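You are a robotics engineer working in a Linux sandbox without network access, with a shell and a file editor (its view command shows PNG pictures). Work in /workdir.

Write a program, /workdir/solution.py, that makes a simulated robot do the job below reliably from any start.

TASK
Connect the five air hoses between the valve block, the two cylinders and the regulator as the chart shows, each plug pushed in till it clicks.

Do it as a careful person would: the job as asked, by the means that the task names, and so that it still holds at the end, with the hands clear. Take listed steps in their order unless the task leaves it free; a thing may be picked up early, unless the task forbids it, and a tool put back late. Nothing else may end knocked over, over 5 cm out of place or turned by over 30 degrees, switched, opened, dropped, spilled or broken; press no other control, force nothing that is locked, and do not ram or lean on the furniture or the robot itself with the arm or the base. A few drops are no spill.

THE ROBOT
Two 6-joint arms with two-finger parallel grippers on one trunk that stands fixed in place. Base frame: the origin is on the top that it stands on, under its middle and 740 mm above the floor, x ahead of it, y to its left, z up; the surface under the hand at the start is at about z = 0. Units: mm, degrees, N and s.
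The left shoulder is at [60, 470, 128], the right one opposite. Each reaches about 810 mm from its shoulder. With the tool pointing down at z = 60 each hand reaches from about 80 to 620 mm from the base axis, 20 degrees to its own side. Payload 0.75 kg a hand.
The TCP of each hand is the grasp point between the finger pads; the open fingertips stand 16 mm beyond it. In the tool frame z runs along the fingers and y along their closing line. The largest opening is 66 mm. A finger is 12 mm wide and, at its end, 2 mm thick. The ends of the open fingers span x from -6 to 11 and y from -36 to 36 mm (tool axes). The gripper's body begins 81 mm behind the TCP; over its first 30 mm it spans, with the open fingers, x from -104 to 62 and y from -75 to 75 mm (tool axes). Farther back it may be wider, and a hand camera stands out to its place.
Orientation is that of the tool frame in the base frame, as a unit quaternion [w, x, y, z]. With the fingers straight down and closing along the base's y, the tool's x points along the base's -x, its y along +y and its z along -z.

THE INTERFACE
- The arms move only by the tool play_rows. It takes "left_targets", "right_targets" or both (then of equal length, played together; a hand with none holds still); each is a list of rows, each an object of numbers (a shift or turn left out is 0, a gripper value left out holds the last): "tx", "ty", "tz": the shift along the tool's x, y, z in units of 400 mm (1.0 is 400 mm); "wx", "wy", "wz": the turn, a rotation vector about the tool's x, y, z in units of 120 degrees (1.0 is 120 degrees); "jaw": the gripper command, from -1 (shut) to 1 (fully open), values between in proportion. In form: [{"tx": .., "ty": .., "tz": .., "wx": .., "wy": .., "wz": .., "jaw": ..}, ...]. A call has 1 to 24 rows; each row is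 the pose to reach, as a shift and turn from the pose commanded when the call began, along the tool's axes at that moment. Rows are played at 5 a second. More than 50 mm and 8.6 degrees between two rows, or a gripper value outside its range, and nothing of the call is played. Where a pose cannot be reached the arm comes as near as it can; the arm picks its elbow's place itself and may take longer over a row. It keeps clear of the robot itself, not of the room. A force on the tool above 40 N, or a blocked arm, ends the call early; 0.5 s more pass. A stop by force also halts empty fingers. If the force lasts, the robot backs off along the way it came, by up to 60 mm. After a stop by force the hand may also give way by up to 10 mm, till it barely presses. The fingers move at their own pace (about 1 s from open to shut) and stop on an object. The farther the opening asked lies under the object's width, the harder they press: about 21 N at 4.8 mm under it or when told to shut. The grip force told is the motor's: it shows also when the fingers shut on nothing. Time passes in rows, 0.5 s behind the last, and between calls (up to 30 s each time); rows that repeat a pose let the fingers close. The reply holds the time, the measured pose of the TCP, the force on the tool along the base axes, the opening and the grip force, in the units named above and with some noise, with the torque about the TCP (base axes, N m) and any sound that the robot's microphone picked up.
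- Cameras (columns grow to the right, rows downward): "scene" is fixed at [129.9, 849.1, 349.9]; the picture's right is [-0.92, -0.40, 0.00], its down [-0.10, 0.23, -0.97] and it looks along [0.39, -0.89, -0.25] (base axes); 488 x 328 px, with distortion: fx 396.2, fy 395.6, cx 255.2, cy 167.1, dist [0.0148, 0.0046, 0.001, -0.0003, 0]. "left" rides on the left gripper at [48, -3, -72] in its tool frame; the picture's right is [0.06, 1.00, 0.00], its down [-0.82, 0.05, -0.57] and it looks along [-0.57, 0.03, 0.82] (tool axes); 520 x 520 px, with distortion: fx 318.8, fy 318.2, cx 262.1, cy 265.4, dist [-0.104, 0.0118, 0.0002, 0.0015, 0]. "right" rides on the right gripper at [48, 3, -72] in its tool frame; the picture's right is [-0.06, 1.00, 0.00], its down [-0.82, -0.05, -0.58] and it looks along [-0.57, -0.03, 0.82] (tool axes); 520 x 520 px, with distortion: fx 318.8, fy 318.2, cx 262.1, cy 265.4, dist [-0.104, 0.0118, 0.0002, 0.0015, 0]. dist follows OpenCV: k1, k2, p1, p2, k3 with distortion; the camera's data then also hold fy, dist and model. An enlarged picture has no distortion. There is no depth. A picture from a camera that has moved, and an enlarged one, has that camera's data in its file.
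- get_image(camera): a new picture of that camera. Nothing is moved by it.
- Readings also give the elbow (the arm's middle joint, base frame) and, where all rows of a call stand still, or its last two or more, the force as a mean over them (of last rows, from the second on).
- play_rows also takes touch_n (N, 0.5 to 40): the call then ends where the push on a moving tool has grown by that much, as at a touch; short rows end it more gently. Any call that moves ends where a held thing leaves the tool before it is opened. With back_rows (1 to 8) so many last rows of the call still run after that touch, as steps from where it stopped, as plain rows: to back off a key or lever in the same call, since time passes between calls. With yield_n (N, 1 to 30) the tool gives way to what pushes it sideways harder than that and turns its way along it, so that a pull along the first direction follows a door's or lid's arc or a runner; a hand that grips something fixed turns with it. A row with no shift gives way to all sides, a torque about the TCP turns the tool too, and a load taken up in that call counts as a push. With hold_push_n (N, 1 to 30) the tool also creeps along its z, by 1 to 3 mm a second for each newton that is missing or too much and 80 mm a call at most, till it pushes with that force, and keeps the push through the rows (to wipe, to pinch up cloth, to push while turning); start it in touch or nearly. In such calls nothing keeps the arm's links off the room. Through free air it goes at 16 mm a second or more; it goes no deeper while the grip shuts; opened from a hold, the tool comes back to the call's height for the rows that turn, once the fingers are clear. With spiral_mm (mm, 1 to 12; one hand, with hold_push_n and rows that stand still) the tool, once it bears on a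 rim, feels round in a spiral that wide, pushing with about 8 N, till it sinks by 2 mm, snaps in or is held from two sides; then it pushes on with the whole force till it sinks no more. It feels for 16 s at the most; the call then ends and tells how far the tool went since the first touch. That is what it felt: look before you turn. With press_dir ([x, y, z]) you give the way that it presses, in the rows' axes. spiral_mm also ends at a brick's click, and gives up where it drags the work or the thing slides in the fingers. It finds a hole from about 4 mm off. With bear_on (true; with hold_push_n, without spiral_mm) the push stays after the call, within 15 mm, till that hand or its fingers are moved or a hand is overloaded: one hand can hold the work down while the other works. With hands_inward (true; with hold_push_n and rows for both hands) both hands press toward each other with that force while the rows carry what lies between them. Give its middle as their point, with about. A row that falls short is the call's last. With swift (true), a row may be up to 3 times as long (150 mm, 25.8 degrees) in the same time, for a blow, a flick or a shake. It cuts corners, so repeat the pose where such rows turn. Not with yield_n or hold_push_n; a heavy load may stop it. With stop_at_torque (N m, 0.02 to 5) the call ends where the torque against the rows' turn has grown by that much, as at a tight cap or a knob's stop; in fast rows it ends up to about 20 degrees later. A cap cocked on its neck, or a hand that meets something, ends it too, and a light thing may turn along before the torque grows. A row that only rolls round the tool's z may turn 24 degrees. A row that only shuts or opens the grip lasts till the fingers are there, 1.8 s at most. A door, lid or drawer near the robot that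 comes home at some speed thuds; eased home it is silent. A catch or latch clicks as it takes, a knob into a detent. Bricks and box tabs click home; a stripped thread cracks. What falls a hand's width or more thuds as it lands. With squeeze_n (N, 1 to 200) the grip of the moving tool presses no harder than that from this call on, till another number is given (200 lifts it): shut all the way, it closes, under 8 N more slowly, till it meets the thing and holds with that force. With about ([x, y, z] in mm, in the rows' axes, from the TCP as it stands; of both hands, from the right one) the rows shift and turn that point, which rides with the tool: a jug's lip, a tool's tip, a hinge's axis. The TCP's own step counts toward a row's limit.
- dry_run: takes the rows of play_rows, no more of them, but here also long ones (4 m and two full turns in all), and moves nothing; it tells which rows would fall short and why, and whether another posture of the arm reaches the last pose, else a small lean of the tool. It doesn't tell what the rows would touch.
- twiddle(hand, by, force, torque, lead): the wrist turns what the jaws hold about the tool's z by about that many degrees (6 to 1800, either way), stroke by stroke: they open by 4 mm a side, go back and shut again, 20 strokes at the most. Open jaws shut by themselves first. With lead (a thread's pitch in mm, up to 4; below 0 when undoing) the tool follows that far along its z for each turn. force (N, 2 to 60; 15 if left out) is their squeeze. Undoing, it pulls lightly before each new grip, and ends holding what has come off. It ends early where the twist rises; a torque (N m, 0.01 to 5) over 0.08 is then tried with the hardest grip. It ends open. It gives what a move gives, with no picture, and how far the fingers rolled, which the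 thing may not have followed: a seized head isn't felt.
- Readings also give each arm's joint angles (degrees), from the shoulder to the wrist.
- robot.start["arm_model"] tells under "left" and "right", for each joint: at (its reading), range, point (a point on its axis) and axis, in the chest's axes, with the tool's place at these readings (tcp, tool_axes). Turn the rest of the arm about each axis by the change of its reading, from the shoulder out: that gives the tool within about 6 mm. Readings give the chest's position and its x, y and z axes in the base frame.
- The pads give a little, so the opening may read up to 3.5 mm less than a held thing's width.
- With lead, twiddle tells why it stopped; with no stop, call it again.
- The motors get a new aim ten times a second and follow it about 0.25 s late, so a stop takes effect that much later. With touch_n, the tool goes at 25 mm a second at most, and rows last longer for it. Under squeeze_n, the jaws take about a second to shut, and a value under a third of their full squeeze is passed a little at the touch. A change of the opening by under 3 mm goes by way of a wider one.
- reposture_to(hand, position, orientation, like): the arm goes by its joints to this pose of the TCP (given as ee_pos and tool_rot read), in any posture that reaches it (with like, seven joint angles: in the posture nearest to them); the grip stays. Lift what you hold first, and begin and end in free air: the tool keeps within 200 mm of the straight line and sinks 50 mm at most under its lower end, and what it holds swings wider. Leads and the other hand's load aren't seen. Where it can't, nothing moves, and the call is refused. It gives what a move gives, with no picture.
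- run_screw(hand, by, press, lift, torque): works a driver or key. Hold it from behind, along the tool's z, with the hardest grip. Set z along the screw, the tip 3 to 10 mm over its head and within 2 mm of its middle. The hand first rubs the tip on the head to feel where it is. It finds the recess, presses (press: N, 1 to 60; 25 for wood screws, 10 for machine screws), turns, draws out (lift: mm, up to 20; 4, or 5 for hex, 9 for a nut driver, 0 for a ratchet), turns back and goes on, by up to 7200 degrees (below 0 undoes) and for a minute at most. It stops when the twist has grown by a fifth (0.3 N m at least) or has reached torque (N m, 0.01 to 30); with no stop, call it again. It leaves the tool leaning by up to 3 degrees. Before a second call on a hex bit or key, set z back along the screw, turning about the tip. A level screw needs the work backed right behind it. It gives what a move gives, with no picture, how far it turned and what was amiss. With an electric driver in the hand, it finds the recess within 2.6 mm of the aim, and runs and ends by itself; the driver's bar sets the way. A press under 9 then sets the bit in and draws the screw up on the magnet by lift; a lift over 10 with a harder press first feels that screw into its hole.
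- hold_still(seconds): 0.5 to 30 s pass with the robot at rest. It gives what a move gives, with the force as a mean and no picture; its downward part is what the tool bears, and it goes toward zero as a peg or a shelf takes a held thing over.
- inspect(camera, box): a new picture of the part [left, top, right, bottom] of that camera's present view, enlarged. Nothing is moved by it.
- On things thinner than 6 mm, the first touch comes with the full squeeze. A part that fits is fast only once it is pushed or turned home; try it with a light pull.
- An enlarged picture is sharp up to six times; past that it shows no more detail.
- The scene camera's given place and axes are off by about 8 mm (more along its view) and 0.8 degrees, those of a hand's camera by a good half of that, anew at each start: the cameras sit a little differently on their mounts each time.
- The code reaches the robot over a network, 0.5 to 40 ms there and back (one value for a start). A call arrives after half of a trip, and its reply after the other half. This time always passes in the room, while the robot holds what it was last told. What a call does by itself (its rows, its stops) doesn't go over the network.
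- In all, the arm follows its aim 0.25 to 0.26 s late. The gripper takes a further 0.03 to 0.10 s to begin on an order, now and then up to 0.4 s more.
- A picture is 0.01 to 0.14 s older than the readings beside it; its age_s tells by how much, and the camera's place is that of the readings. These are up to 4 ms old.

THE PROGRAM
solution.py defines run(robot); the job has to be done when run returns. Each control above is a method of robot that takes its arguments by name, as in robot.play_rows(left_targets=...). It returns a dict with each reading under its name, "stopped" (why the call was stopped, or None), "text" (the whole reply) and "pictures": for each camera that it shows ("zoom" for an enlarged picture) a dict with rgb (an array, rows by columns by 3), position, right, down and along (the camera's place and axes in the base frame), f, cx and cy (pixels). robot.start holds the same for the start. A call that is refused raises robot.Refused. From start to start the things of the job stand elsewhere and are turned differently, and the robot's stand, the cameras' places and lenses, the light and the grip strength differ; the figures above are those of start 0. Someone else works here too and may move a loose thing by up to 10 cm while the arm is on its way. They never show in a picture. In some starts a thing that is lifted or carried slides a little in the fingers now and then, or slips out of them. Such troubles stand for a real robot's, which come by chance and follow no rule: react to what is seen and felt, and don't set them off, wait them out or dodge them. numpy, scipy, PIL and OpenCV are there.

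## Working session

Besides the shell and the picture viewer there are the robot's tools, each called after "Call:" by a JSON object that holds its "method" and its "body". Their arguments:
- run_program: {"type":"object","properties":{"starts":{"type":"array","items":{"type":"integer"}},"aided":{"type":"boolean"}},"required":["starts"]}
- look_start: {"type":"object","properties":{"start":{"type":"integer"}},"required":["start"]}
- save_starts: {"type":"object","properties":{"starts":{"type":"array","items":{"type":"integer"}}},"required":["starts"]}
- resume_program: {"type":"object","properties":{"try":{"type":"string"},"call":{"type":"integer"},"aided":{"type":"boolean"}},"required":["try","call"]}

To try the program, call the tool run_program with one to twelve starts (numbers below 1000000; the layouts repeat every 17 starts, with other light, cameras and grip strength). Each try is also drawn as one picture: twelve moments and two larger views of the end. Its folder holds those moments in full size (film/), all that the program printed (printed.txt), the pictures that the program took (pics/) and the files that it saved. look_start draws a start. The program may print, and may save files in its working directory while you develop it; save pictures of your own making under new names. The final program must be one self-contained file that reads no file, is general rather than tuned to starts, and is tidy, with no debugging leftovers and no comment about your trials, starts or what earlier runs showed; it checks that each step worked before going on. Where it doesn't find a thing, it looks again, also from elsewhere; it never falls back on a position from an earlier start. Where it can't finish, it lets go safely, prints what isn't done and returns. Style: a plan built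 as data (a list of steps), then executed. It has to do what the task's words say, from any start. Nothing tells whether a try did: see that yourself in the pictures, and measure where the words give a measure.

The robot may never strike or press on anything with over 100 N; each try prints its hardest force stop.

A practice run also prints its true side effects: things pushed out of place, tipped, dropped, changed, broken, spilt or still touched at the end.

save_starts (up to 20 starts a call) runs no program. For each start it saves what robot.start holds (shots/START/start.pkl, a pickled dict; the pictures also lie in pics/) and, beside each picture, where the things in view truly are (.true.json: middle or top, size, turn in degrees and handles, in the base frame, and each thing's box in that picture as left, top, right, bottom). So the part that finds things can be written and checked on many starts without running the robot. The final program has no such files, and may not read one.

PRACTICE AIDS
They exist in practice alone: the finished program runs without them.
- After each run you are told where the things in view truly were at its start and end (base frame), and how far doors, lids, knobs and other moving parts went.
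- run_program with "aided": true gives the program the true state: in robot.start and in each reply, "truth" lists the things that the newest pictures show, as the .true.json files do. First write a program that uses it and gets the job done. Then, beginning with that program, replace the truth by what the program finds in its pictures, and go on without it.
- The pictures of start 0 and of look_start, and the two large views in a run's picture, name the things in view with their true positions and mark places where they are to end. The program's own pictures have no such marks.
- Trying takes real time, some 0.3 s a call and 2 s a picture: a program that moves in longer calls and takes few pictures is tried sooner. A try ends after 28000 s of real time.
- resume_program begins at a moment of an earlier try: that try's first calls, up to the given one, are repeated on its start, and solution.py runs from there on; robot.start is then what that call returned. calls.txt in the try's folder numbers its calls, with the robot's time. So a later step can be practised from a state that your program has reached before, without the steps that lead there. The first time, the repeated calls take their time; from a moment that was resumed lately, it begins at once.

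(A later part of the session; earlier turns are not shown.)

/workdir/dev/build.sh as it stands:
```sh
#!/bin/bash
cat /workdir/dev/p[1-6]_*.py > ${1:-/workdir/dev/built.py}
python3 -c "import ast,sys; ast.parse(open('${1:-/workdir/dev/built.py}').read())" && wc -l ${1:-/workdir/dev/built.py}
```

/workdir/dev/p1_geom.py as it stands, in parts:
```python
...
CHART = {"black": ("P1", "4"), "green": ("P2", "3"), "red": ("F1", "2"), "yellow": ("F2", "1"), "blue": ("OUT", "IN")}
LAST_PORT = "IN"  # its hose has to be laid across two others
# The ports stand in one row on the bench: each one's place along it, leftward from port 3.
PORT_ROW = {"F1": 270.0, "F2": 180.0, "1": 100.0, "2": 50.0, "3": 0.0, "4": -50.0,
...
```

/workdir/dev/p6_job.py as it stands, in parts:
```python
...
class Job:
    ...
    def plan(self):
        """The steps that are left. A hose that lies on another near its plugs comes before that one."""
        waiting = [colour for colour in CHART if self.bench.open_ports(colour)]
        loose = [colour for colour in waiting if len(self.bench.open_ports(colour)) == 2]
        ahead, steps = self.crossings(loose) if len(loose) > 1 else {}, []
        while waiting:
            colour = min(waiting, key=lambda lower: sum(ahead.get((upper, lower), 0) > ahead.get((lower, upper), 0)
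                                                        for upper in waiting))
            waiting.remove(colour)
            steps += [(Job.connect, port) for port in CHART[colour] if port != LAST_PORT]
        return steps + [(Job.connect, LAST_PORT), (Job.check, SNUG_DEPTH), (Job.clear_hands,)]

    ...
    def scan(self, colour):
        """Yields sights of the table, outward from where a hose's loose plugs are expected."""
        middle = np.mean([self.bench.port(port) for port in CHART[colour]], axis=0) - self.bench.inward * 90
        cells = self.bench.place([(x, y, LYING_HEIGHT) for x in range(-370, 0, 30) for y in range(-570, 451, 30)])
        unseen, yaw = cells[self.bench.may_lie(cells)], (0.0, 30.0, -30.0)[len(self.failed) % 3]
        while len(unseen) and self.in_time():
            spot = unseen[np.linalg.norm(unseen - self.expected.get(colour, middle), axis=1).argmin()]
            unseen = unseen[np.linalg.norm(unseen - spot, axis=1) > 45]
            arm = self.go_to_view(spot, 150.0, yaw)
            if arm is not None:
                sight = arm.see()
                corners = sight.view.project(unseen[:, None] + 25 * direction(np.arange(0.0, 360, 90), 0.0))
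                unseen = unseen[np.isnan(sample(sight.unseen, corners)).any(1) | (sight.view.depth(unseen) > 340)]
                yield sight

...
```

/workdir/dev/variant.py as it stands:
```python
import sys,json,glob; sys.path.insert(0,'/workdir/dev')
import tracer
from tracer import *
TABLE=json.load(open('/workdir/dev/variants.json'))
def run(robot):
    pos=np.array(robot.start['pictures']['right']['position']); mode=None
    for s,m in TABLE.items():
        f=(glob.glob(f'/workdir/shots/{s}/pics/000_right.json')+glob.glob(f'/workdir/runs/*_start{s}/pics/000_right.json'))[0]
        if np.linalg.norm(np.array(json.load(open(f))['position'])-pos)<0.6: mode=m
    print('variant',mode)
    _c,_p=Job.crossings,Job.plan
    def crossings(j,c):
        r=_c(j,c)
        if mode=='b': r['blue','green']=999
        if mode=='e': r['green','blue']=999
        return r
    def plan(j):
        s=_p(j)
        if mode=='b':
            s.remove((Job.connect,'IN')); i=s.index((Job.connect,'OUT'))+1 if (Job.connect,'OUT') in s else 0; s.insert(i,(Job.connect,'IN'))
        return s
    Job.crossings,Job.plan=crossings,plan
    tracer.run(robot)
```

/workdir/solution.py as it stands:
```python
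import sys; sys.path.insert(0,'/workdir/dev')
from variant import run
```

Call:
{"method": "run_program", "body": {"starts": [11913,11930,8513,11917,8534,6800,10209,10216,13,30,9,16]}}

```text
start 11913: the program ran to its end; ended at 791 s after 619 calls; force stops 0; side effects: none; picture: runs/031_start11913/film.png
truly, at the start (base frame, mm): red air hose middle [252.0, 208.0, 4.0]; red hose plug middle [386.0, 197.0, 9.0], turned -113.0 degrees; red hose plug middle [353.0, 120.0, 9.0], turned -113.0 degrees; yellow air hose middle [204.0, -76.0, 6.0]; yellow hose plug middle [327.0, -25.0, 9.0], turned -86.0 degrees; yellow hose plug middle [335.0, -112.0, 8.0], turned -88.0 degrees; green air hose middle [112.0, -208.0, 6.0]; green hose plug middle [234.0, -136.0, 8.0], turned -78.0 degrees; green hose plug middle [241.0, -242.0, 9.0], turned -83.0 degrees; black air hose middle [290.0, -24.0, 4.0]; black hose plug middle [421.0, 6.0, 9.0], turned -96.0 degrees; black hose plug middle [413.0, -78.0, 9.0], turned -95.0 degrees; blue air hose middle [171.0, -294.0, 6.0]; blue hose plug middle [293.0, -258.0, 9.0], turned -92.0 degrees; blue hose plug middle [304.0, -331.0, 9.0], turned -90.0 degrees; hose chart middle [641.0, -17.0, 197.0], turned -91.0 degrees
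truly, at the end (base frame, mm): red air hose middle [330.0, 105.0, 23.0]; red hose plug middle [446.0, 215.0, 45.0], turned -90.0 degrees; red hose plug middle [446.0, -5.0, 45.0], turned -90.0 degrees; yellow air hose middle [321.0, 86.0, 25.0]; yellow hose plug middle [446.0, 125.0, 45.0], turned -90.0 degrees; yellow hose plug middle [446.0, 45.0, 45.0], turned -90.0 degrees; green air hose middle [347.0, -212.0, 29.0]; green hose plug middle [446.0, -55.0, 45.0], turned -89.0 degrees; green hose plug middle [446.0, -370.0, 45.0], turned -91.0 degrees; black air hose middle [324.0, -189.0, 23.0]; black hose plug middle [446.0, -106.0, 45.0], turned -88.0 degrees; black hose plug middle [446.0, -270.0, 45.0], turned -90.0 degrees; blue air hose middle [345.0, -306.0, 23.0]; blue hose plug middle [446.0, -155.0, 45.0], turned -90.0 degrees; blue hose plug middle [446.0, -455.0, 45.0], turned -90.0 degrees
variant b
All five hoses are connected. | setbacks 0 tugs 2 line-ups 10 pops 0
calls 619 pics 129 time 790.7 cpu 101

start 11930: the program ran to its end; ended at 760 s after 595 calls; force stops 0; side effects: none; picture: runs/031_start11930/film.png
truly, at the start (base frame, mm): red air hose middle [252.0, 208.0, 4.0]; red hose plug middle [386.0, 197.0, 9.0], turned -113.0 degrees; red hose plug middle [353.0, 120.0, 9.0], turned -113.0 degrees; yellow air hose middle [204.0, -76.0, 6.0]; yellow hose plug middle [327.0, -25.0, 9.0], turned -86.0 degrees; yellow hose plug middle [335.0, -112.0, 8.0], turned -88.0 degrees; green air hose middle [112.0, -208.0, 6.0]; green hose plug middle [234.0, -136.0, 8.0], turned -78.0 degrees; green hose plug middle [241.0, -242.0, 9.0], turned -83.0 degrees; black air hose middle [290.0, -24.0, 4.0]; black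 hose plug middle [421.0, 6.0, 9.0], turned -96.0 degrees; black hose plug middle [413.0, -78.0, 9.0], turned -95.0 degrees; blue air hose middle [171.0, -294.0, 6.0]; blue hose plug middle [293.0, -258.0, 9.0], turned -92.0 degrees; blue hose plug middle [304.0, -331.0, 9.0], turned -90.0 degrees; hose chart middle [641.0, -17.0, 197.0], turned -91.0 degrees
truly, at the end (base frame, mm): red air hose middle [330.0, 105.0, 23.0]; red hose plug middle [446.0, 215.0, 45.0], turned -90.0 degrees; red hose plug middle [446.0, -5.0, 45.0], turned -90.0 degrees; yellow air hose middle [321.0, 86.0, 25.0]; yellow hose plug middle [446.0, 125.0, 45.0], turned -90.0 degrees; yellow hose plug middle [446.0, 45.0, 45.0], turned -90.0 degrees; green air hose middle [347.0, -213.0, 29.0]; green hose plug middle [446.0, -55.0, 45.0], turned -89.0 degrees; green hose plug middle [446.0, -370.0, 45.0], turned -91.0 degrees; black air hose middle [324.0, -189.0, 23.0]; black hose plug middle [445.0, -105.0, 45.0], turned -89.0 degrees; black hose plug middle [446.0, -270.0, 45.0], turned -91.0 degrees; blue air hose middle [345.0, -306.0, 24.0]; blue hose plug middle [446.0, -155.0, 45.0], turned -90.0 degrees; blue hose plug middle [446.0, -455.0, 45.0], turned -90.0 degrees
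variant b
All five hoses are connected. | setbacks 0 tugs 2 line-ups 10 pops 0
calls 595 pics 124 time 759.8 cpu 101

start 8513: the program ran to its end; ended at 888 s after 718 calls; force stops 0; side effects: none; picture: runs/031_start8513/film.png
truly, at the start (base frame, mm): red air hose middle [252.0, 208.0, 4.0]; red hose plug middle [386.0, 197.0, 9.0], turned -113.0 degrees; red hose plug middle [353.0, 120.0, 9.0], turned -113.0 degrees; yellow air hose middle [204.0, -76.0, 6.0]; yellow hose plug middle [327.0, -25.0, 9.0], turned -86.0 degrees; yellow hose plug middle [335.0, -112.0, 8.0], turned -88.0 degrees; green air hose middle [112.0, -208.0, 6.0]; green hose plug middle [234.0, -136.0, 8.0], turned -78.0 degrees; green hose plug middle [241.0, -242.0, 9.0], turned -83.0 degrees; black air hose middle [290.0, -24.0, 4.0]; black hose plug middle [421.0, 6.0, 9.0], turned -96.0 degrees; black hose plug middle [413.0, -78.0, 9.0], turned -95.0 degrees; blue air hose middle [171.0, -294.0, 6.0]; blue hose plug middle [293.0, -258.0, 9.0], turned -92.0 degrees; blue hose plug middle [304.0, -331.0, 9.0], turned -90.0 degrees
truly, at the end (base frame, mm): red air hose middle [330.0, 105.0, 23.0]; red hose plug middle [446.0, 215.0, 45.0], turned -90.0 degrees; red hose plug middle [446.0, -5.0, 45.0], turned -91.0 degrees; yellow air hose middle [321.0, 87.0, 25.0]; yellow hose plug middle [446.0, 125.0, 45.0], turned -90.0 degrees; yellow hose plug middle [446.0, 45.0, 45.0], turned -90.0 degrees; green air hose middle [347.0, -211.0, 29.0]; green hose plug middle [446.0, -55.0, 45.0], turned -89.0 degrees; green hose plug middle [446.0, -369.0, 45.0], turned -92.0 degrees; black air hose middle [324.0, -185.0, 23.0]; black hose plug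 middle [446.0, -105.0, 45.0], turned -90.0 degrees; black hose plug middle [446.0, -270.0, 45.0], turned -91.0 degrees; blue air hose middle [345.0, -306.0, 24.0]; blue hose plug middle [446.0, -155.0, 45.0], turned -89.0 degrees; blue hose plug middle [446.0, -455.0, 45.0], turned -91.0 degrees
variant b
All five hoses are connected. | setbacks 2 tugs 4 line-ups 12 pops 0
calls 718 pics 139 time 888.4 cpu 108

start 11917: the program ran to its end; ended at 889 s after 701 calls; force stops 0; side effects: none; picture: runs/031_start11917/film.png
truly, at the start (base frame, mm): red air hose middle [353.0, 368.0, 4.0]; red hose plug middle [485.0, 343.0, 9.0], turned -119.0 degrees; red hose plug middle [445.0, 270.0, 9.0], turned -119.0 degrees; yellow air hose middle [284.0, 37.0, 4.0]; yellow hose plug middle [373.0, 138.0, 9.0], turned -59.0 degrees; yellow hose plug middle [415.0, 66.0, 9.0], turned -59.0 degrees; green air hose middle [228.0, -108.0, 5.0]; green hose plug middle [355.0, -44.0, 8.0], turned -78.0 degrees; green hose plug middle [351.0, -122.0, 9.0], turned -74.0 degrees; black air hose middle [359.0, -4.0, 9.0]; black hose plug middle [484.0, 50.0, 8.0], turned -90.0 degrees; black hose plug middle [484.0, -34.0, 9.0], turned -89.0 degrees; blue air hose middle [247.0, -199.0, 6.0]; blue hose plug middle [373.0, -187.0, 9.0], turned -106.0 degrees; blue hose plug middle [369.0, -264.0, 9.0], turned -101.0 degrees; hose chart middle [676.0, 109.0, 197.0], turned -94.0 degrees
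truly, at the end (base frame, mm): red air hose middle [380.0, 205.0, 23.0]; red hose plug middle [496.0, 315.0, 45.0], turned -90.0 degrees; red hose plug middle [496.0, 95.0, 45.0], turned -90.0 degrees; yellow air hose middle [371.0, 187.0, 25.0]; yellow hose plug middle [496.0, 225.0, 45.0], turned -90.0 degrees; yellow hose plug middle [496.0, 145.0, 45.0], turned -89.0 degrees; green air hose middle [397.0, -112.0, 32.0]; green hose plug middle [496.0, 45.0, 45.0], turned -89.0 degrees; green hose plug middle [496.0, -270.0, 45.0], turned -91.0 degrees; black air hose middle [374.0, -93.0, 24.0]; black hose plug middle [496.0, -5.0, 45.0], turned -90.0 degrees; black hose plug middle [495.0, -169.0, 45.0], turned -92.0 degrees; blue air hose middle [394.0, -207.0, 23.0]; blue hose plug middle [496.0, -56.0, 45.0], turned -87.0 degrees; blue hose plug middle [496.0, -355.0, 45.0], turned -91.0 degrees
variant b
All five hoses are connected. | setbacks 0 tugs 5 line-ups 11 pops 0
calls 701 pics 139 time 889.1 cpu 111

start 8534: the program ran to its end; ended at 838 s after 670 calls; force stops 0; side effects: none; picture: runs/031_start8534/film.png
truly, at the start (base frame, mm): red air hose middle [353.0, 368.0, 4.0]; red hose plug middle [485.0, 343.0, 9.0], turned -119.0 degrees; red hose plug middle [445.0, 270.0, 9.0], turned -119.0 degrees; yellow air hose middle [284.0, 37.0, 4.0]; yellow hose plug middle [373.0, 138.0, 9.0], turned -59.0 degrees; yellow hose plug middle [415.0, 66.0, 9.0], turned -59.0 degrees; green air hose middle [228.0, -108.0, 5.0]; green hose plug middle [355.0, -44.0, 8.0], turned -78.0 degrees; green hose plug middle [351.0, -122.0, 9.0], turned -74.0 degrees; black air hose middle [359.0, -4.0, 9.0]; black hose plug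 middle [484.0, 50.0, 8.0], turned -90.0 degrees; black hose plug middle [484.0, -34.0, 9.0], turned -89.0 degrees; blue air hose middle [247.0, -199.0, 6.0]; blue hose plug middle [373.0, -187.0, 9.0], turned -106.0 degrees; blue hose plug middle [369.0, -264.0, 9.0], turned -101.0 degrees; hose chart middle [676.0, 109.0, 197.0], turned -94.0 degrees
truly, at the end (base frame, mm): red air hose middle [380.0, 206.0, 23.0]; red hose plug middle [496.0, 315.0, 45.0], turned -90.0 degrees; red hose plug middle [496.0, 95.0, 45.0], turned -90.0 degrees; yellow air hose middle [371.0, 187.0, 25.0]; yellow hose plug middle [496.0, 225.0, 45.0], turned -91.0 degrees; yellow hose plug middle [496.0, 145.0, 45.0], turned -90.0 degrees; green air hose middle [396.0, -112.0, 36.0]; green hose plug middle [496.0, 44.0, 45.0], turned -88.0 degrees; green hose plug middle [496.0, -270.0, 45.0], turned -91.0 degrees; black air hose middle [375.0, -93.0, 23.0]; black hose plug middle [496.0, -5.0, 45.0], turned -90.0 degrees; black hose plug middle [496.0, -169.0, 44.0], turned -92.0 degrees; blue air hose middle [393.0, -206.0, 30.0]; blue hose plug middle [496.0, -55.0, 45.0], turned -89.0 degrees; blue hose plug middle [496.0, -355.0, 45.0], turned -91.0 degrees
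variant b
All five hoses are connected. | setbacks 0 tugs 4 line-ups 11 pops 0
calls 670 pics 132 time 837.7 cpu 105

start 6800: the program ran to its end; ended at 809 s after 638 calls; force stops 0; side effects: none; picture: runs/031_start6800/film.png
truly, at the start (base frame, mm): red air hose middle [353.0, 368.0, 4.0]; red hose plug middle [485.0, 343.0, 9.0], turned -119.0 degrees; red hose plug middle [445.0, 270.0, 9.0], turned -119.0 degrees; yellow air hose middle [284.0, 37.0, 4.0]; yellow hose plug middle [373.0, 138.0, 9.0], turned -59.0 degrees; yellow hose plug middle [415.0, 66.0, 9.0], turned -59.0 degrees; green air hose middle [228.0, -108.0, 5.0]; green hose plug middle [355.0, -44.0, 8.0], turned -78.0 degrees; green hose plug middle [351.0, -122.0, 9.0], turned -74.0 degrees; black air hose middle [359.0, -4.0, 9.0]; black hose plug middle [484.0, 50.0, 8.0], turned -90.0 degrees; black hose plug middle [484.0, -34.0, 9.0], turned -89.0 degrees; blue air hose middle [247.0, -199.0, 6.0]; blue hose plug middle [373.0, -187.0, 9.0], turned -106.0 degrees; blue hose plug middle [369.0, -264.0, 9.0], turned -101.0 degrees; hose chart middle [676.0, 109.0, 197.0], turned -94.0 degrees
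truly, at the end (base frame, mm): red air hose middle [380.0, 206.0, 24.0]; red hose plug middle [496.0, 315.0, 45.0], turned -90.0 degrees; red hose plug middle [496.0, 95.0, 45.0], turned -90.0 degrees; yellow air hose middle [371.0, 187.0, 25.0]; yellow hose plug middle [496.0, 225.0, 45.0], turned -90.0 degrees; yellow hose plug middle [496.0, 145.0, 45.0], turned -90.0 degrees; green air hose middle [396.0, -111.0, 35.0]; green hose plug middle [496.0, 44.0, 45.0], turned -88.0 degrees; green hose plug middle [496.0, -270.0, 45.0], turned -91.0 degrees; black air hose middle [375.0, -95.0, 23.0]; black hose plug middle [496.0, -5.0, 45.0], turned -89.0 degrees; black hose plug middle [496.0, -170.0, 44.0], turned -91.0 degrees; blue air hose middle [393.0, -208.0, 24.0]; blue hose plug middle [496.0, -56.0, 45.0], turned -87.0 degrees; blue hose plug middle [496.0, -355.0, 45.0], turned -91.0 degrees
variant b
All five hoses are connected. | setbacks 0 tugs 4 line-ups 10 pops 0
calls 638 pics 129 time 808.6 cpu 103

start 10209: the program ran to its end; ended at 699 s after 544 calls; force stops 0; side effects: none; picture: runs/031_start10209/film.png
truly, at the start (base frame, mm): red air hose middle [293.0, 203.0, 6.0]; red hose plug middle [390.0, 301.0, 9.0], turned -61.0 degrees; red hose plug middle [423.0, 222.0, 9.0], turned -62.0 degrees; yellow air hose middle [317.0, 110.0, 6.0]; yellow hose plug middle [439.0, 142.0, 8.0], turned -98.0 degrees; yellow hose plug middle [448.0, 60.0, 9.0], turned -95.0 degrees; green air hose middle [329.0, -174.0, 4.0]; green hose plug middle [450.0, -121.0, 9.0], turned -88.0 degrees; green hose plug middle [461.0, -205.0, 9.0], turned -84.0 degrees; black air hose middle [367.0, 20.0, 6.0]; black hose plug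 middle [477.0, 99.0, 9.0], turned -74.0 degrees; black hose plug middle [502.0, 16.0, 9.0], turned -73.0 degrees; blue air hose middle [240.0, -190.0, 6.0]; blue hose plug middle [360.0, -213.0, 14.0], turned -119.0 degrees; blue hose plug middle [362.0, -239.0, 9.0], turned -98.0 degrees; hose chart middle [703.0, 70.0, 197.0], turned -90.0 degrees
truly, at the end (base frame, mm): red air hose middle [380.0, 206.0, 24.0]; red hose plug middle [496.0, 315.0, 45.0], turned -90.0 degrees; red hose plug middle [496.0, 95.0, 45.0], turned -90.0 degrees; yellow air hose middle [371.0, 187.0, 25.0]; yellow hose plug middle [496.0, 225.0, 45.0], turned -90.0 degrees; green air hose middle [402.0, -124.0, 30.0]; green hose plug middle [496.0, 44.0, 45.0], turned -88.0 degrees; green hose plug middle [496.0, -270.0, 45.0], turned -90.0 degrees; black air hose middle [374.0, -89.0, 23.0]; black hose plug middle [496.0, -5.0, 45.0], turned -90.0 degrees; black hose plug middle [496.0, -170.0, 45.0], turned -91.0 degrees; blue air hose middle [394.0, -196.0, 31.0]; blue hose plug middle [496.0, -55.0, 45.0], turned -89.0 degrees; blue hose plug middle [496.0, -354.0, 45.0], turned -92.0 degrees
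variant b
All five hoses are connected. | setbacks 0 tugs 1 line-ups 10 pops 0
calls 544 pics 120 time 699.1 cpu 99

start 10216: the program ran to its end; ended at 843 s after 670 calls; force stops 0; side effects: none; picture: runs/031_start10216/film.png
truly, at the start (base frame, mm): red air hose middle [328.0, 143.0, 6.0]; red hose plug middle [413.0, 243.0, 8.0], turned -59.0 degrees; red hose plug middle [457.0, 184.0, 8.0], turned -56.0 degrees; yellow air hose middle [271.0, 59.0, 5.0]; yellow hose plug middle [404.0, 48.0, 9.0], turned -112.0 degrees; yellow hose plug middle [376.0, -24.0, 9.0], turned -111.0 degrees; green air hose middle [367.0, -311.0, 4.0]; green hose plug middle [483.0, -244.0, 9.0], turned -78.0 degrees; green hose plug middle [500.0, -327.0, 9.0], turned -78.0 degrees; black air hose middle [335.0, -161.0, 4.0]; black hose plug middle [461.0, -116.0, 9.0], turned -89.0 degrees; black hose plug middle [463.0, -200.0, 9.0], turned -89.0 degrees; blue air hose middle [190.0, -329.0, 5.0]; blue hose plug middle [324.0, -335.0, 9.0], turned -111.0 degrees; blue hose plug middle [294.0, -414.0, 9.0], turned -111.0 degrees; hose chart middle [691.0, -11.0, 197.0], turned -87.0 degrees
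truly, at the end (base frame, mm): red air hose middle [379.0, 105.0, 29.0]; red hose plug middle [496.0, 215.0, 45.0], turned -90.0 degrees; red hose plug middle [496.0, -5.0, 45.0], turned -90.0 degrees; yellow air hose middle [372.0, 86.0, 22.0]; yellow hose plug middle [496.0, 125.0, 44.0], turned -91.0 degrees; yellow hose plug middle [496.0, 45.0, 45.0], turned -90.0 degrees; green air hose middle [402.0, -223.0, 30.0]; green hose plug middle [496.0, -55.0, 45.0], turned -89.0 degrees; green hose plug middle [496.0, -370.0, 45.0], turned -90.0 degrees; black air hose middle [374.0, -187.0, 22.0]; black hose plug middle [496.0, -105.0, 45.0], turned -90.0 degrees; black hose plug middle [496.0, -269.0, 45.0], turned -92.0 degrees; blue air hose middle [395.0, -294.0, 31.0]; blue hose plug middle [496.0, -155.0, 45.0], turned -89.0 degrees; blue hose plug middle [496.0, -454.0, 45.0], turned -92.0 degrees
variant b
All five hoses are connected. | setbacks 2 tugs 4 line-ups 10 pops 0
calls 670 pics 134 time 843.0 cpu 102

start 13: the program ran to its end; ended at 1126 s after 853 calls; force stops 1, the hardest at 40 N; side effects: none; picture: runs/031_start13/film.png
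truly, at the start (base frame, mm): red air hose middle [252.0, 208.0, 4.0]; red hose plug middle [386.0, 197.0, 9.0], turned -113.0 degrees; red hose plug middle [353.0, 120.0, 9.0], turned -113.0 degrees; yellow air hose middle [204.0, -76.0, 6.0]; yellow hose plug middle [327.0, -25.0, 9.0], turned -86.0 degrees; yellow hose plug middle [335.0, -112.0, 8.0], turned -88.0 degrees; green air hose middle [112.0, -208.0, 6.0]; green hose plug middle [234.0, -136.0, 8.0], turned -78.0 degrees; green hose plug middle [241.0, -242.0, 9.0], turned -83.0 degrees; black air hose middle [290.0, -24.0, 4.0]; black hose plug middle [421.0, 6.0, 9.0], turned -96.0 degrees; black hose plug middle [413.0, -78.0, 9.0], turned -95.0 degrees; blue air hose middle [171.0, -294.0, 6.0]; blue hose plug middle [293.0, -258.0, 9.0], turned -92.0 degrees; blue hose plug middle [304.0, -331.0, 9.0], turned -90.0 degrees
truly, at the end (base frame, mm): red air hose middle [330.0, 107.0, 23.0]; red hose plug middle [446.0, 215.0, 45.0], turned -90.0 degrees; red hose plug middle [446.0, -4.0, 45.0], turned -92.0 degrees; yellow air hose middle [321.0, 86.0, 25.0]; yellow hose plug middle [446.0, 125.0, 45.0], turned -90.0 degrees; yellow hose plug middle [446.0, 45.0, 45.0], turned -90.0 degrees; green air hose middle [348.0, -216.0, 25.0]; green hose plug middle [446.0, -56.0, 45.0], turned -88.0 degrees; green hose plug middle [446.0, -369.0, 45.0], turned -92.0 degrees; black air hose middle [324.0, -185.0, 23.0]; black hose plug middle [446.0, -105.0, 45.0], turned -90.0 degrees; black hose plug middle [446.0, -270.0, 45.0], turned -90.0 degrees; blue air hose middle [361.0, -300.0, 36.0]; blue hose plug middle [446.0, -155.0, 45.0], turned 91.0 degrees; blue hose plug middle [446.0, -455.0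, 45.0], turned 89.0 degrees
variant e
All five hoses are connected. | setbacks 2 tugs 6 line-ups 10 pops 0
calls 853 pics 170 time 1125.8 cpu 163

start 30: the program ran to its end; ended at 1206 s after 887 calls; force stops 1, the hardest at 40 N; side effects: none; picture: runs/031_start30/film.png
truly, at the start (base frame, mm): red air hose middle [252.0, 208.0, 4.0]; red hose plug middle [386.0, 197.0, 9.0], turned -113.0 degrees; red hose plug middle [353.0, 120.0, 9.0], turned -113.0 degrees; yellow air hose middle [204.0, -76.0, 6.0]; yellow hose plug middle [327.0, -25.0, 9.0], turned -86.0 degrees; yellow hose plug middle [335.0, -112.0, 8.0], turned -88.0 degrees; green air hose middle [112.0, -208.0, 6.0]; green hose plug middle [234.0, -136.0, 8.0], turned -78.0 degrees; green hose plug middle [241.0, -242.0, 9.0], turned -83.0 degrees; black air hose middle [290.0, -24.0, 4.0]; black hose plug middle [421.0, 6.0, 9.0], turned -96.0 degrees; black hose plug middle [413.0, -78.0, 9.0], turned -95.0 degrees; blue air hose middle [171.0, -294.0, 6.0]; blue hose plug middle [293.0, -258.0, 9.0], turned -92.0 degrees; blue hose plug middle [304.0, -331.0, 9.0], turned -90.0 degrees
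truly, at the end (base frame, mm): red air hose middle [330.0, 105.0, 23.0]; red hose plug middle [446.0, 215.0, 45.0], turned -90.0 degrees; red hose plug middle [446.0, -5.0, 45.0], turned -90.0 degrees; yellow air hose middle [321.0, 85.0, 25.0]; yellow hose plug middle [446.0, 125.0, 45.0], turned -90.0 degrees; yellow hose plug middle [446.0, 45.0, 45.0], turned -90.0 degrees; green air hose middle [349.0, -213.0, 24.0]; green hose plug middle [446.0, -56.0, 45.0], turned -88.0 degrees; green hose plug middle [446.0, -370.0, 44.0], turned -91.0 degrees; black air hose middle [324.0, -185.0, 23.0]; black hose plug middle [446.0, -105.0, 45.0], turned -90.0 degrees; black hose plug middle [446.0, -269.0, 45.0], turned -92.0 degrees; blue air hose middle [367.0, -296.0, 35.0]; blue hose plug middle [446.0, -454.0, 45.0], turned -91.0 degrees; blue hose plug middle [446.0, -156.0, 45.0], turned 93.0 degrees
variant e
All five hoses are connected. | setbacks 2 tugs 5 line-ups 11 pops 1
calls 887 pics 195 time 1205.6 cpu 166

start 9: the program ran to its end; ended at 737 s after 578 calls; force stops 1, the hardest at 40 N; side effects: none; picture: runs/031_start9/film.png
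truly, at the start (base frame, mm): red air hose middle [293.0, 203.0, 6.0]; red hose plug middle [390.0, 301.0, 9.0], turned -61.0 degrees; red hose plug middle [423.0, 222.0, 9.0], turned -62.0 degrees; yellow air hose middle [317.0, 110.0, 6.0]; yellow hose plug middle [439.0, 142.0, 8.0], turned -98.0 degrees; yellow hose plug middle [448.0, 60.0, 9.0], turned -95.0 degrees; green air hose middle [329.0, -174.0, 4.0]; green hose plug middle [450.0, -121.0, 9.0], turned -88.0 degrees; green hose plug middle [461.0, -205.0, 9.0], turned -84.0 degrees; black air hose middle [367.0, 20.0, 6.0]; black hose plug middle [477.0, 99.0, 9.0], turned -74.0 degrees; black hose plug middle [502.0, 16.0, 9.0], turned -73.0 degrees; blue air hose middle [240.0, -190.0, 6.0]; blue hose plug middle [360.0, -213.0, 14.0], turned -119.0 degrees; blue hose plug middle [362.0, -239.0, 9.0], turned -98.0 degrees; hose chart middle [703.0, 70.0, 197.0], turned -90.0 degrees
truly, at the end (base frame, mm): red air hose middle [380.0, 206.0, 24.0]; red hose plug middle [496.0, 315.0, 45.0], turned -90.0 degrees; red hose plug middle [496.0, 95.0, 45.0], turned -90.0 degrees; yellow air hose middle [371.0, 187.0, 25.0]; yellow hose plug middle [496.0, 225.0, 45.0], turned -90.0 degrees; yellow hose plug middle [496.0, 145.0, 45.0], turned -90.0 degrees; green air hose middle [398.0, -112.0, 27.0]; green hose plug middle [496.0, 45.0, 45.0], turned -89.0 degrees; green hose plug middle [496.0, -270.0, 45.0], turned -91.0 degrees; black air hose middle [374.0, -88.0, 23.0]; black hose plug middle [496.0, -5.0, 45.0], turned -90.0 degrees; black hose plug middle [496.0, -170.0, 45.0], turned -91.0 degrees; blue air hose middle [394.0, -205.0, 27.0]; blue hose plug middle [496.0, -55.0, 45.0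], turned -90.0 degrees; blue hose plug middle [496.0, -355.0, 45.0], turned -91.0 degrees
variant e
All five hoses are connected. | setbacks 1 tugs 1 line-ups 10 pops 0
calls 578 pics 124 time 737.1 cpu 102

start 16: the program ran to its end; ended at 871 s after 717 calls; force stops 0; side effects: none; picture: runs/031_start16/film.png
truly, at the start (base frame, mm): red air hose middle [328.0, 143.0, 6.0]; red hose plug middle [413.0, 243.0, 8.0], turned -59.0 degrees; red hose plug middle [457.0, 184.0, 8.0], turned -56.0 degrees; yellow air hose middle [271.0, 59.0, 5.0]; yellow hose plug middle [404.0, 48.0, 9.0], turned -112.0 degrees; yellow hose plug middle [376.0, -24.0, 9.0], turned -111.0 degrees; green air hose middle [367.0, -311.0, 4.0]; green hose plug middle [483.0, -244.0, 9.0], turned -78.0 degrees; green hose plug middle [500.0, -327.0, 9.0], turned -78.0 degrees; black air hose middle [335.0, -161.0, 4.0]; black hose plug middle [461.0, -116.0, 9.0], turned -89.0 degrees; black hose plug middle [463.0, -200.0, 9.0], turned -89.0 degrees; blue air hose middle [190.0, -329.0, 5.0]; blue hose plug middle [324.0, -335.0, 9.0], turned -111.0 degrees; blue hose plug middle [294.0, -414.0, 9.0], turned -111.0 degrees; hose chart middle [691.0, -11.0, 197.0], turned -87.0 degrees
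truly, at the end (base frame, mm): red air hose middle [379.0, 106.0, 29.0]; red hose plug middle [496.0, 215.0, 45.0], turned -90.0 degrees; red hose plug middle [496.0, -5.0, 45.0], turned -91.0 degrees; yellow air hose middle [371.0, 86.0, 23.0]; yellow hose plug middle [496.0, 125.0, 44.0], turned -91.0 degrees; yellow hose plug middle [496.0, 45.0, 45.0], turned -90.0 degrees; green air hose middle [397.0, -211.0, 28.0]; green hose plug middle [496.0, -55.0, 45.0], turned -89.0 degrees; green hose plug middle [496.0, -369.0, 45.0], turned -92.0 degrees; black air hose middle [375.0, -186.0, 21.0]; black hose plug middle [496.0, -105.0, 45.0], turned -90.0 degrees; black hose plug middle [496.0, -269.0, 44.0], turned -92.0 degrees; blue air hose middle [392.0, -304.0, 30.0]; blue hose plug middle [496.0, -155.0, 45.0], turned -90.0 degrees; blue hose plug middle [495.0, -454.0, 45.0], turned -92.0 degrees
variant e
All five hoses are connected. | setbacks 2 tugs 3 line-ups 12 pops 0
calls 717 pics 140 time 871.4 cpu 103
```

```bash
cd /workdir; cp dev/old/solution_v25.py solution.py; dev/tr.sh 031_start10216 031_start8513 031_start10209 031_start11917 031_start9 031_start16 2>/dev/null | cut -c1-230; grep -h "passed its limit" runs/031_start13/trace.txt runs/031_start30/trace.txt -B3 | cut -c1-200
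```

```text
== 031_start10216
calib share 0.96 [504.01 -51.36   0.41] 
cross blu>gre@281 yel>red@312 red>yel@247
plan P1 4 F2 1 F1 2 OUT P2 3 IN 12.0
P1r 4r F2l 1l F1l [277] red 478,187,9 26,0 >2 L hose36 c0.0 p30 w4.7 [299] laid down 401,172
[308] red 470,125,8 -1,-0 >2 L hose48 c2.1 p35 !something keeps the fingers from the red plug
[338] red 474,117,7 -5,0 >2 L hose60 c5.1 p30 w5.3 [363] laid down 355,98
[372] red 422,68,9 -27,-2 >2 L s c0.1 p25 ~ OK
OUTr [467] blu 340,-284,8 57,-1 >IN R s c1.0 p31 ~ OK
[508] gre 498,-323,8 12,2 >P2 R s c0.1 p26 ~ !the plug sits too askew in the fingers for port P2 [526] laid down 426,-335
P2r [576] gre 455,-250,7 14,4 >3 R hose36 c0.7 p31 w7.3 [602] laid down 389,-227
[611] gre 435,-215,8 29,1 >3 R s c0.0 p25 OK [660]travelr -1,1,-10/1.2
All five hoses are connected.
== 031_start8513
calib share 0.85 [459.44 -52.16   0.36] 
cross yel>bla@206 blu>gre@163
plan F1 2 F2 1 P1 4 OUT P2 3 IN 12.0
F1l [107] red 377,98,8 -28,-0 >2 L s c0.0 p25 OK [143]travell -1,-1,-14/1.9
[151] yel 328,-23,7 5,-0 >F2 L  OK [190]travell 3,-0,-10/1.3
1l [256] bla 418,-76,8 -24,-1 >P1 R  RIM1.2 RIM1.2 31:12.5 34:14.1 OK
4r OUTr [427] blu 353,-227,10 45,-5 >IN R s c0.2 p20 OK
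[475] gre 339,-232,9 51,-4 >P2 R hose108 c0.0 p35 w5.0 [496] laid down 292,-358
[505] gre 387,-315,9 21,-5 >P2 R s c0.0 p20 !the plug sits too askew in the fingers for port P2 [524] laid down 381,-313
[537] gre 381,-312,10 23,-6 >P2 R s c0.0 p20 OK
[594] gre 261,-189,9 55,4 >3 R hose48 c0.0 p31 w5.2 [616] laid down 283,-182
[625] gre 297,-137,8 69,0 >3 R s c2.5 p25 ~ !the plug sits too askew in the fingers for port 3 [652] laid down 379,-53
3r All five hoses are connected.
== 031_start10209
calib share 0.97 [506.21  44.55  -0.14] 
cross bla>yel@359 blu>gre@251 yel>red@242 red>yel@298
plan P1 4 F1 2 F2 1 OUT P2 3 IN 12.0
[64] bla 499,16,8 17,-0 >P1 R s c0.5 p40 [81]held38.6/s0.86 OK
[125] bla 430,89,9 48,-7 followed >4 L s c0.5 p25 OK
F1l [211] red 480,213,8 1,-1 >2 L  ~ OK
F2l 1l [335] blu 358,-239,9 -7,0 >OUT R s c2.7 p30 OK
[378] blu 395,-186,8 41,-3 >IN R s c0.2 p20 ~ OK
[420] gre 459,-205,9 5,0 >P2 R  ~ OK
[462] gre 442,-124,8 23,-0 >3 R ferrule22 c0.0 p25 w7.8 [481] laid down 379,-132
3r All five hoses are connected.
== 031_start11917
calib share 0.97 [507.69  43.22  -0.35] 
cross bla>gre@298 bla>yel@384 gre>blu@192 blu>gre@250
plan P1 4 F1 2 F2 1 OUT P2 3 IN 12.0
P1r [110] bla 457,27,8 26,0 >4 R s c1.5 p30 RIM3.5 OK
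[172] red 486,342,8 -29,-0 >F1 L s c0.0 p25 ~ OK
[212] red 474,253,8 2,0 >2 L  ~ OK
[253] yel 372,137,8 30,-1 >F2 L hose36 c0.0 p30 w5.1 [272] laid down 300,101
[281] yel 343,126,8 29,1 >F2 L s c0.2 p30 ~ OK
1l OUTr [412] blu 444,-155,10 24,-3 >IN R hose36 c0.9 p25 w4.7 [435] laid down 380,-138
INr [485] gre 390,-81,9 69,0 >P2 R hose108 c6.1 p31 THREADED78 w4.9 [513] laid down 237,-227
[528] gre 340,-192,15 18,2 >P2 R hose48 c0.0 p40 w5.0 [548] laid down 250,-252
P2r [607] gre 328,-75,9 67,1 >3 R ferrule22 c1.5 p25 w8.3 [627] laid down 361,-79
3r All five hoses are connected.
== 031_start9
calib share 0.96 [506.55  44.74  -0.09] 
cross blu>gre@251 yel>red@243 red>yel@297
plan P1 4 P2 3 F1 2 F2 1 OUT IN 12.0
[64] bla 500,16,8 17,-0 >P1 R s c0.7 p40 ~ [81]held38.7/s0.91 OK
4l [160] gre 458,-205,8 6,1 >P2 R  ~ OK
[199] gre 440,-117,8 15,0 >3 R hose36 c0.0 p30 w5.4 [218] laid down 361,-126
[227] gre 403,-97,8 35,-1 >3 R s c0.0 p25 [255]SNAP STOP stopped in row 3 (right hand): the force on the tool passed its limit at 40 N (the reading !stopped in row 3 (right hand): the force on the tool passed its limit  [260]RESET
F1l [316] red 479,214,9 1,-1 >2 L  ~ OK
F2l 1l OUTr [512] blu 365,-115,9 59,-3 followed >IN R s c4.2 p25 OK [570]travelr -3,-3,-10/1.3 [572]travelr -1,-1,-13/1.5 [574]travelr -3,-2,-11/1.6
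All five hoses are connected.
== 031_start16
calib share 0.95 [503.88 -51.79   0.44] 
cross blu>gre@279 yel>red@311 red>yel@246
plan P1 4 P2 3 F2 1 F1 2 OUT IN 12.0
P1r 4r [151] gre 497,-324,8 13,1 >P2 R s c0.2 p26 ~ OK
[194] gre 470,-251,7 5,1 >3 R hose48 c1.0 p30 w9.1 !the fingers did not close on the green hose alone
[221] gre 474,-248,7 7,0 >3 R hose84 c1.5 p31 w4.9 [245] laid down 367,-199
3r F2l [346] yel 392,-40,8 -37,-0 >1 L  ~ RIM2.7 OK
F1l [451] red 476,177,8 23,1 >2 L s c0.0 p40 !something keeps the fingers from the red plug
[479] red 479,175,8 22,1 >2 L hose36 c0.0 p31 w5.1 [498] laid down 401,161
[507] red 452,100,9 -15,-3 >2 L s c0.0 p32 OK
[560] blu 295,-414,8 -37,1 >OUT R  RIM1.4 OK
[631] blu 362,-203,8 62,-3 >IN R hose60 c0.0 p35 w4.9 [653] laid down 253,-290
INr All five hoses are connected.
    [67] crept [2.1, -2.0, 0.5] [1.3, 0.4, 0.3] bias [0.1, -0.1, 0.0, 0.7, -0.3, -0.4]
    [75] crept [0.9, 0.1, 0.8] [-0.3, -0.4, -0.2] [0.2, 1.3, 3.8] [0.8, 2.1, 3.6] [0.9, 1.9, 3.4] [0.8, 2.0, 3.2] [0.8, 1.8, 3.1] bias [-0.1, 1.0, 0.5, 1.0, -0.8, 0.8]
  [75] before shut err [0.8, 1.8, 3.1] [0.3, -0.3, 0.6] F [-8.7, -9.8, 30.5] w 25.6 z 23.0
      [76] heard None stopped stopped in row 2 (right hand): the force on the tool passed its limit at 40 N (the readings are from after the stop); the commanded pose is now the measured one
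Setback with the green hose: stopped in row 2 (right hand): the force on the tool passed its limit at 40 N (the readings are from after the stop); the commanded pose is now the measured one
--
  [740]travelr -1,-1,0/0.3
  aimed shift [0.3, -0.4, -0.2]
    [745] crept [-0.6, 0.5, 1.8] [-0.5, 0.2, 0.6] bias [-0.1, 0.3, -0.0, -0.2, -0.2, -0.0]
      [750] heard None stopped stopped in row 2 (right hand): the force on the tool passed its limit at 40 N (the readings are from after the stop); the commanded pose is now the measured one
Setback with the blue hose: stopped in row 2 (right hand): the force on the tool passed its limit at 40 N (the readings are from after the stop); the commanded pose is now the measured one
```

```bash
cd /workdir; python3 - <<'E'
def sub(p,old,new):
    s=open(p).read(); assert s.count(old)==1,(p,old); open(p,'w').write(s.replace(old,new))
sub('dev/p1_geom.py','LAST_PORT = "IN"  # its hose has to be laid across two others\n','')
sub('dev/p6_job.py',' for port in CHART[colour] if port != LAST_PORT]',' for port in CHART[colour]]')
sub('dev/p6_job.py','steps + [(Job.connect, LAST_PORT), (Job.check','steps + [(Job.check')
E
dev/build.sh /workdir/solution.py; awk 'length>120' solution.py | wc -l; grep -c LAST_PORT solution.py; diff solution.py dev/old/solution_v25.py; python3 - <<'E'
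import ast,re
s=open('/workdir/solution.py').read(); t=ast.parse(s)
names=[n.name for n in ast.walk(t) if isinstance(n,(ast.FunctionDef,ast.ClassDef))]+[x.id for n in t.body if isinstance(n,ast.Assign) for x in ast.walk(n.targets[0]) if isinstance(x,ast.Name)]
print('unused:',[n for n in names if len(re.findall(r'\b'+n+r'\b',s))<2])
E
mkdir -p dev/old/v26; cp dev/p[1-6]_*.py dev/old/v26/; cp solution.py dev/old/solution_v26.py; rm -rf __pycache__
```

```text
1783 /workdir/solution.py
0
0
12a13
> LAST_PORT = "IN"  # its hose has to be laid across two others
1409,1410c1410,1411
<             steps += [(Job.connect, port) for port in CHART[colour]]
<         return steps + [(Job.check, SNUG_DEPTH), (Job.clear_hands,)]
---
>             steps += [(Job.connect, port) for port in CHART[colour] if port != LAST_PORT]
>         return steps + [(Job.connect, LAST_PORT), (Job.check, SNUG_DEPTH), (Job.clear_hands,)]
unused: []
```

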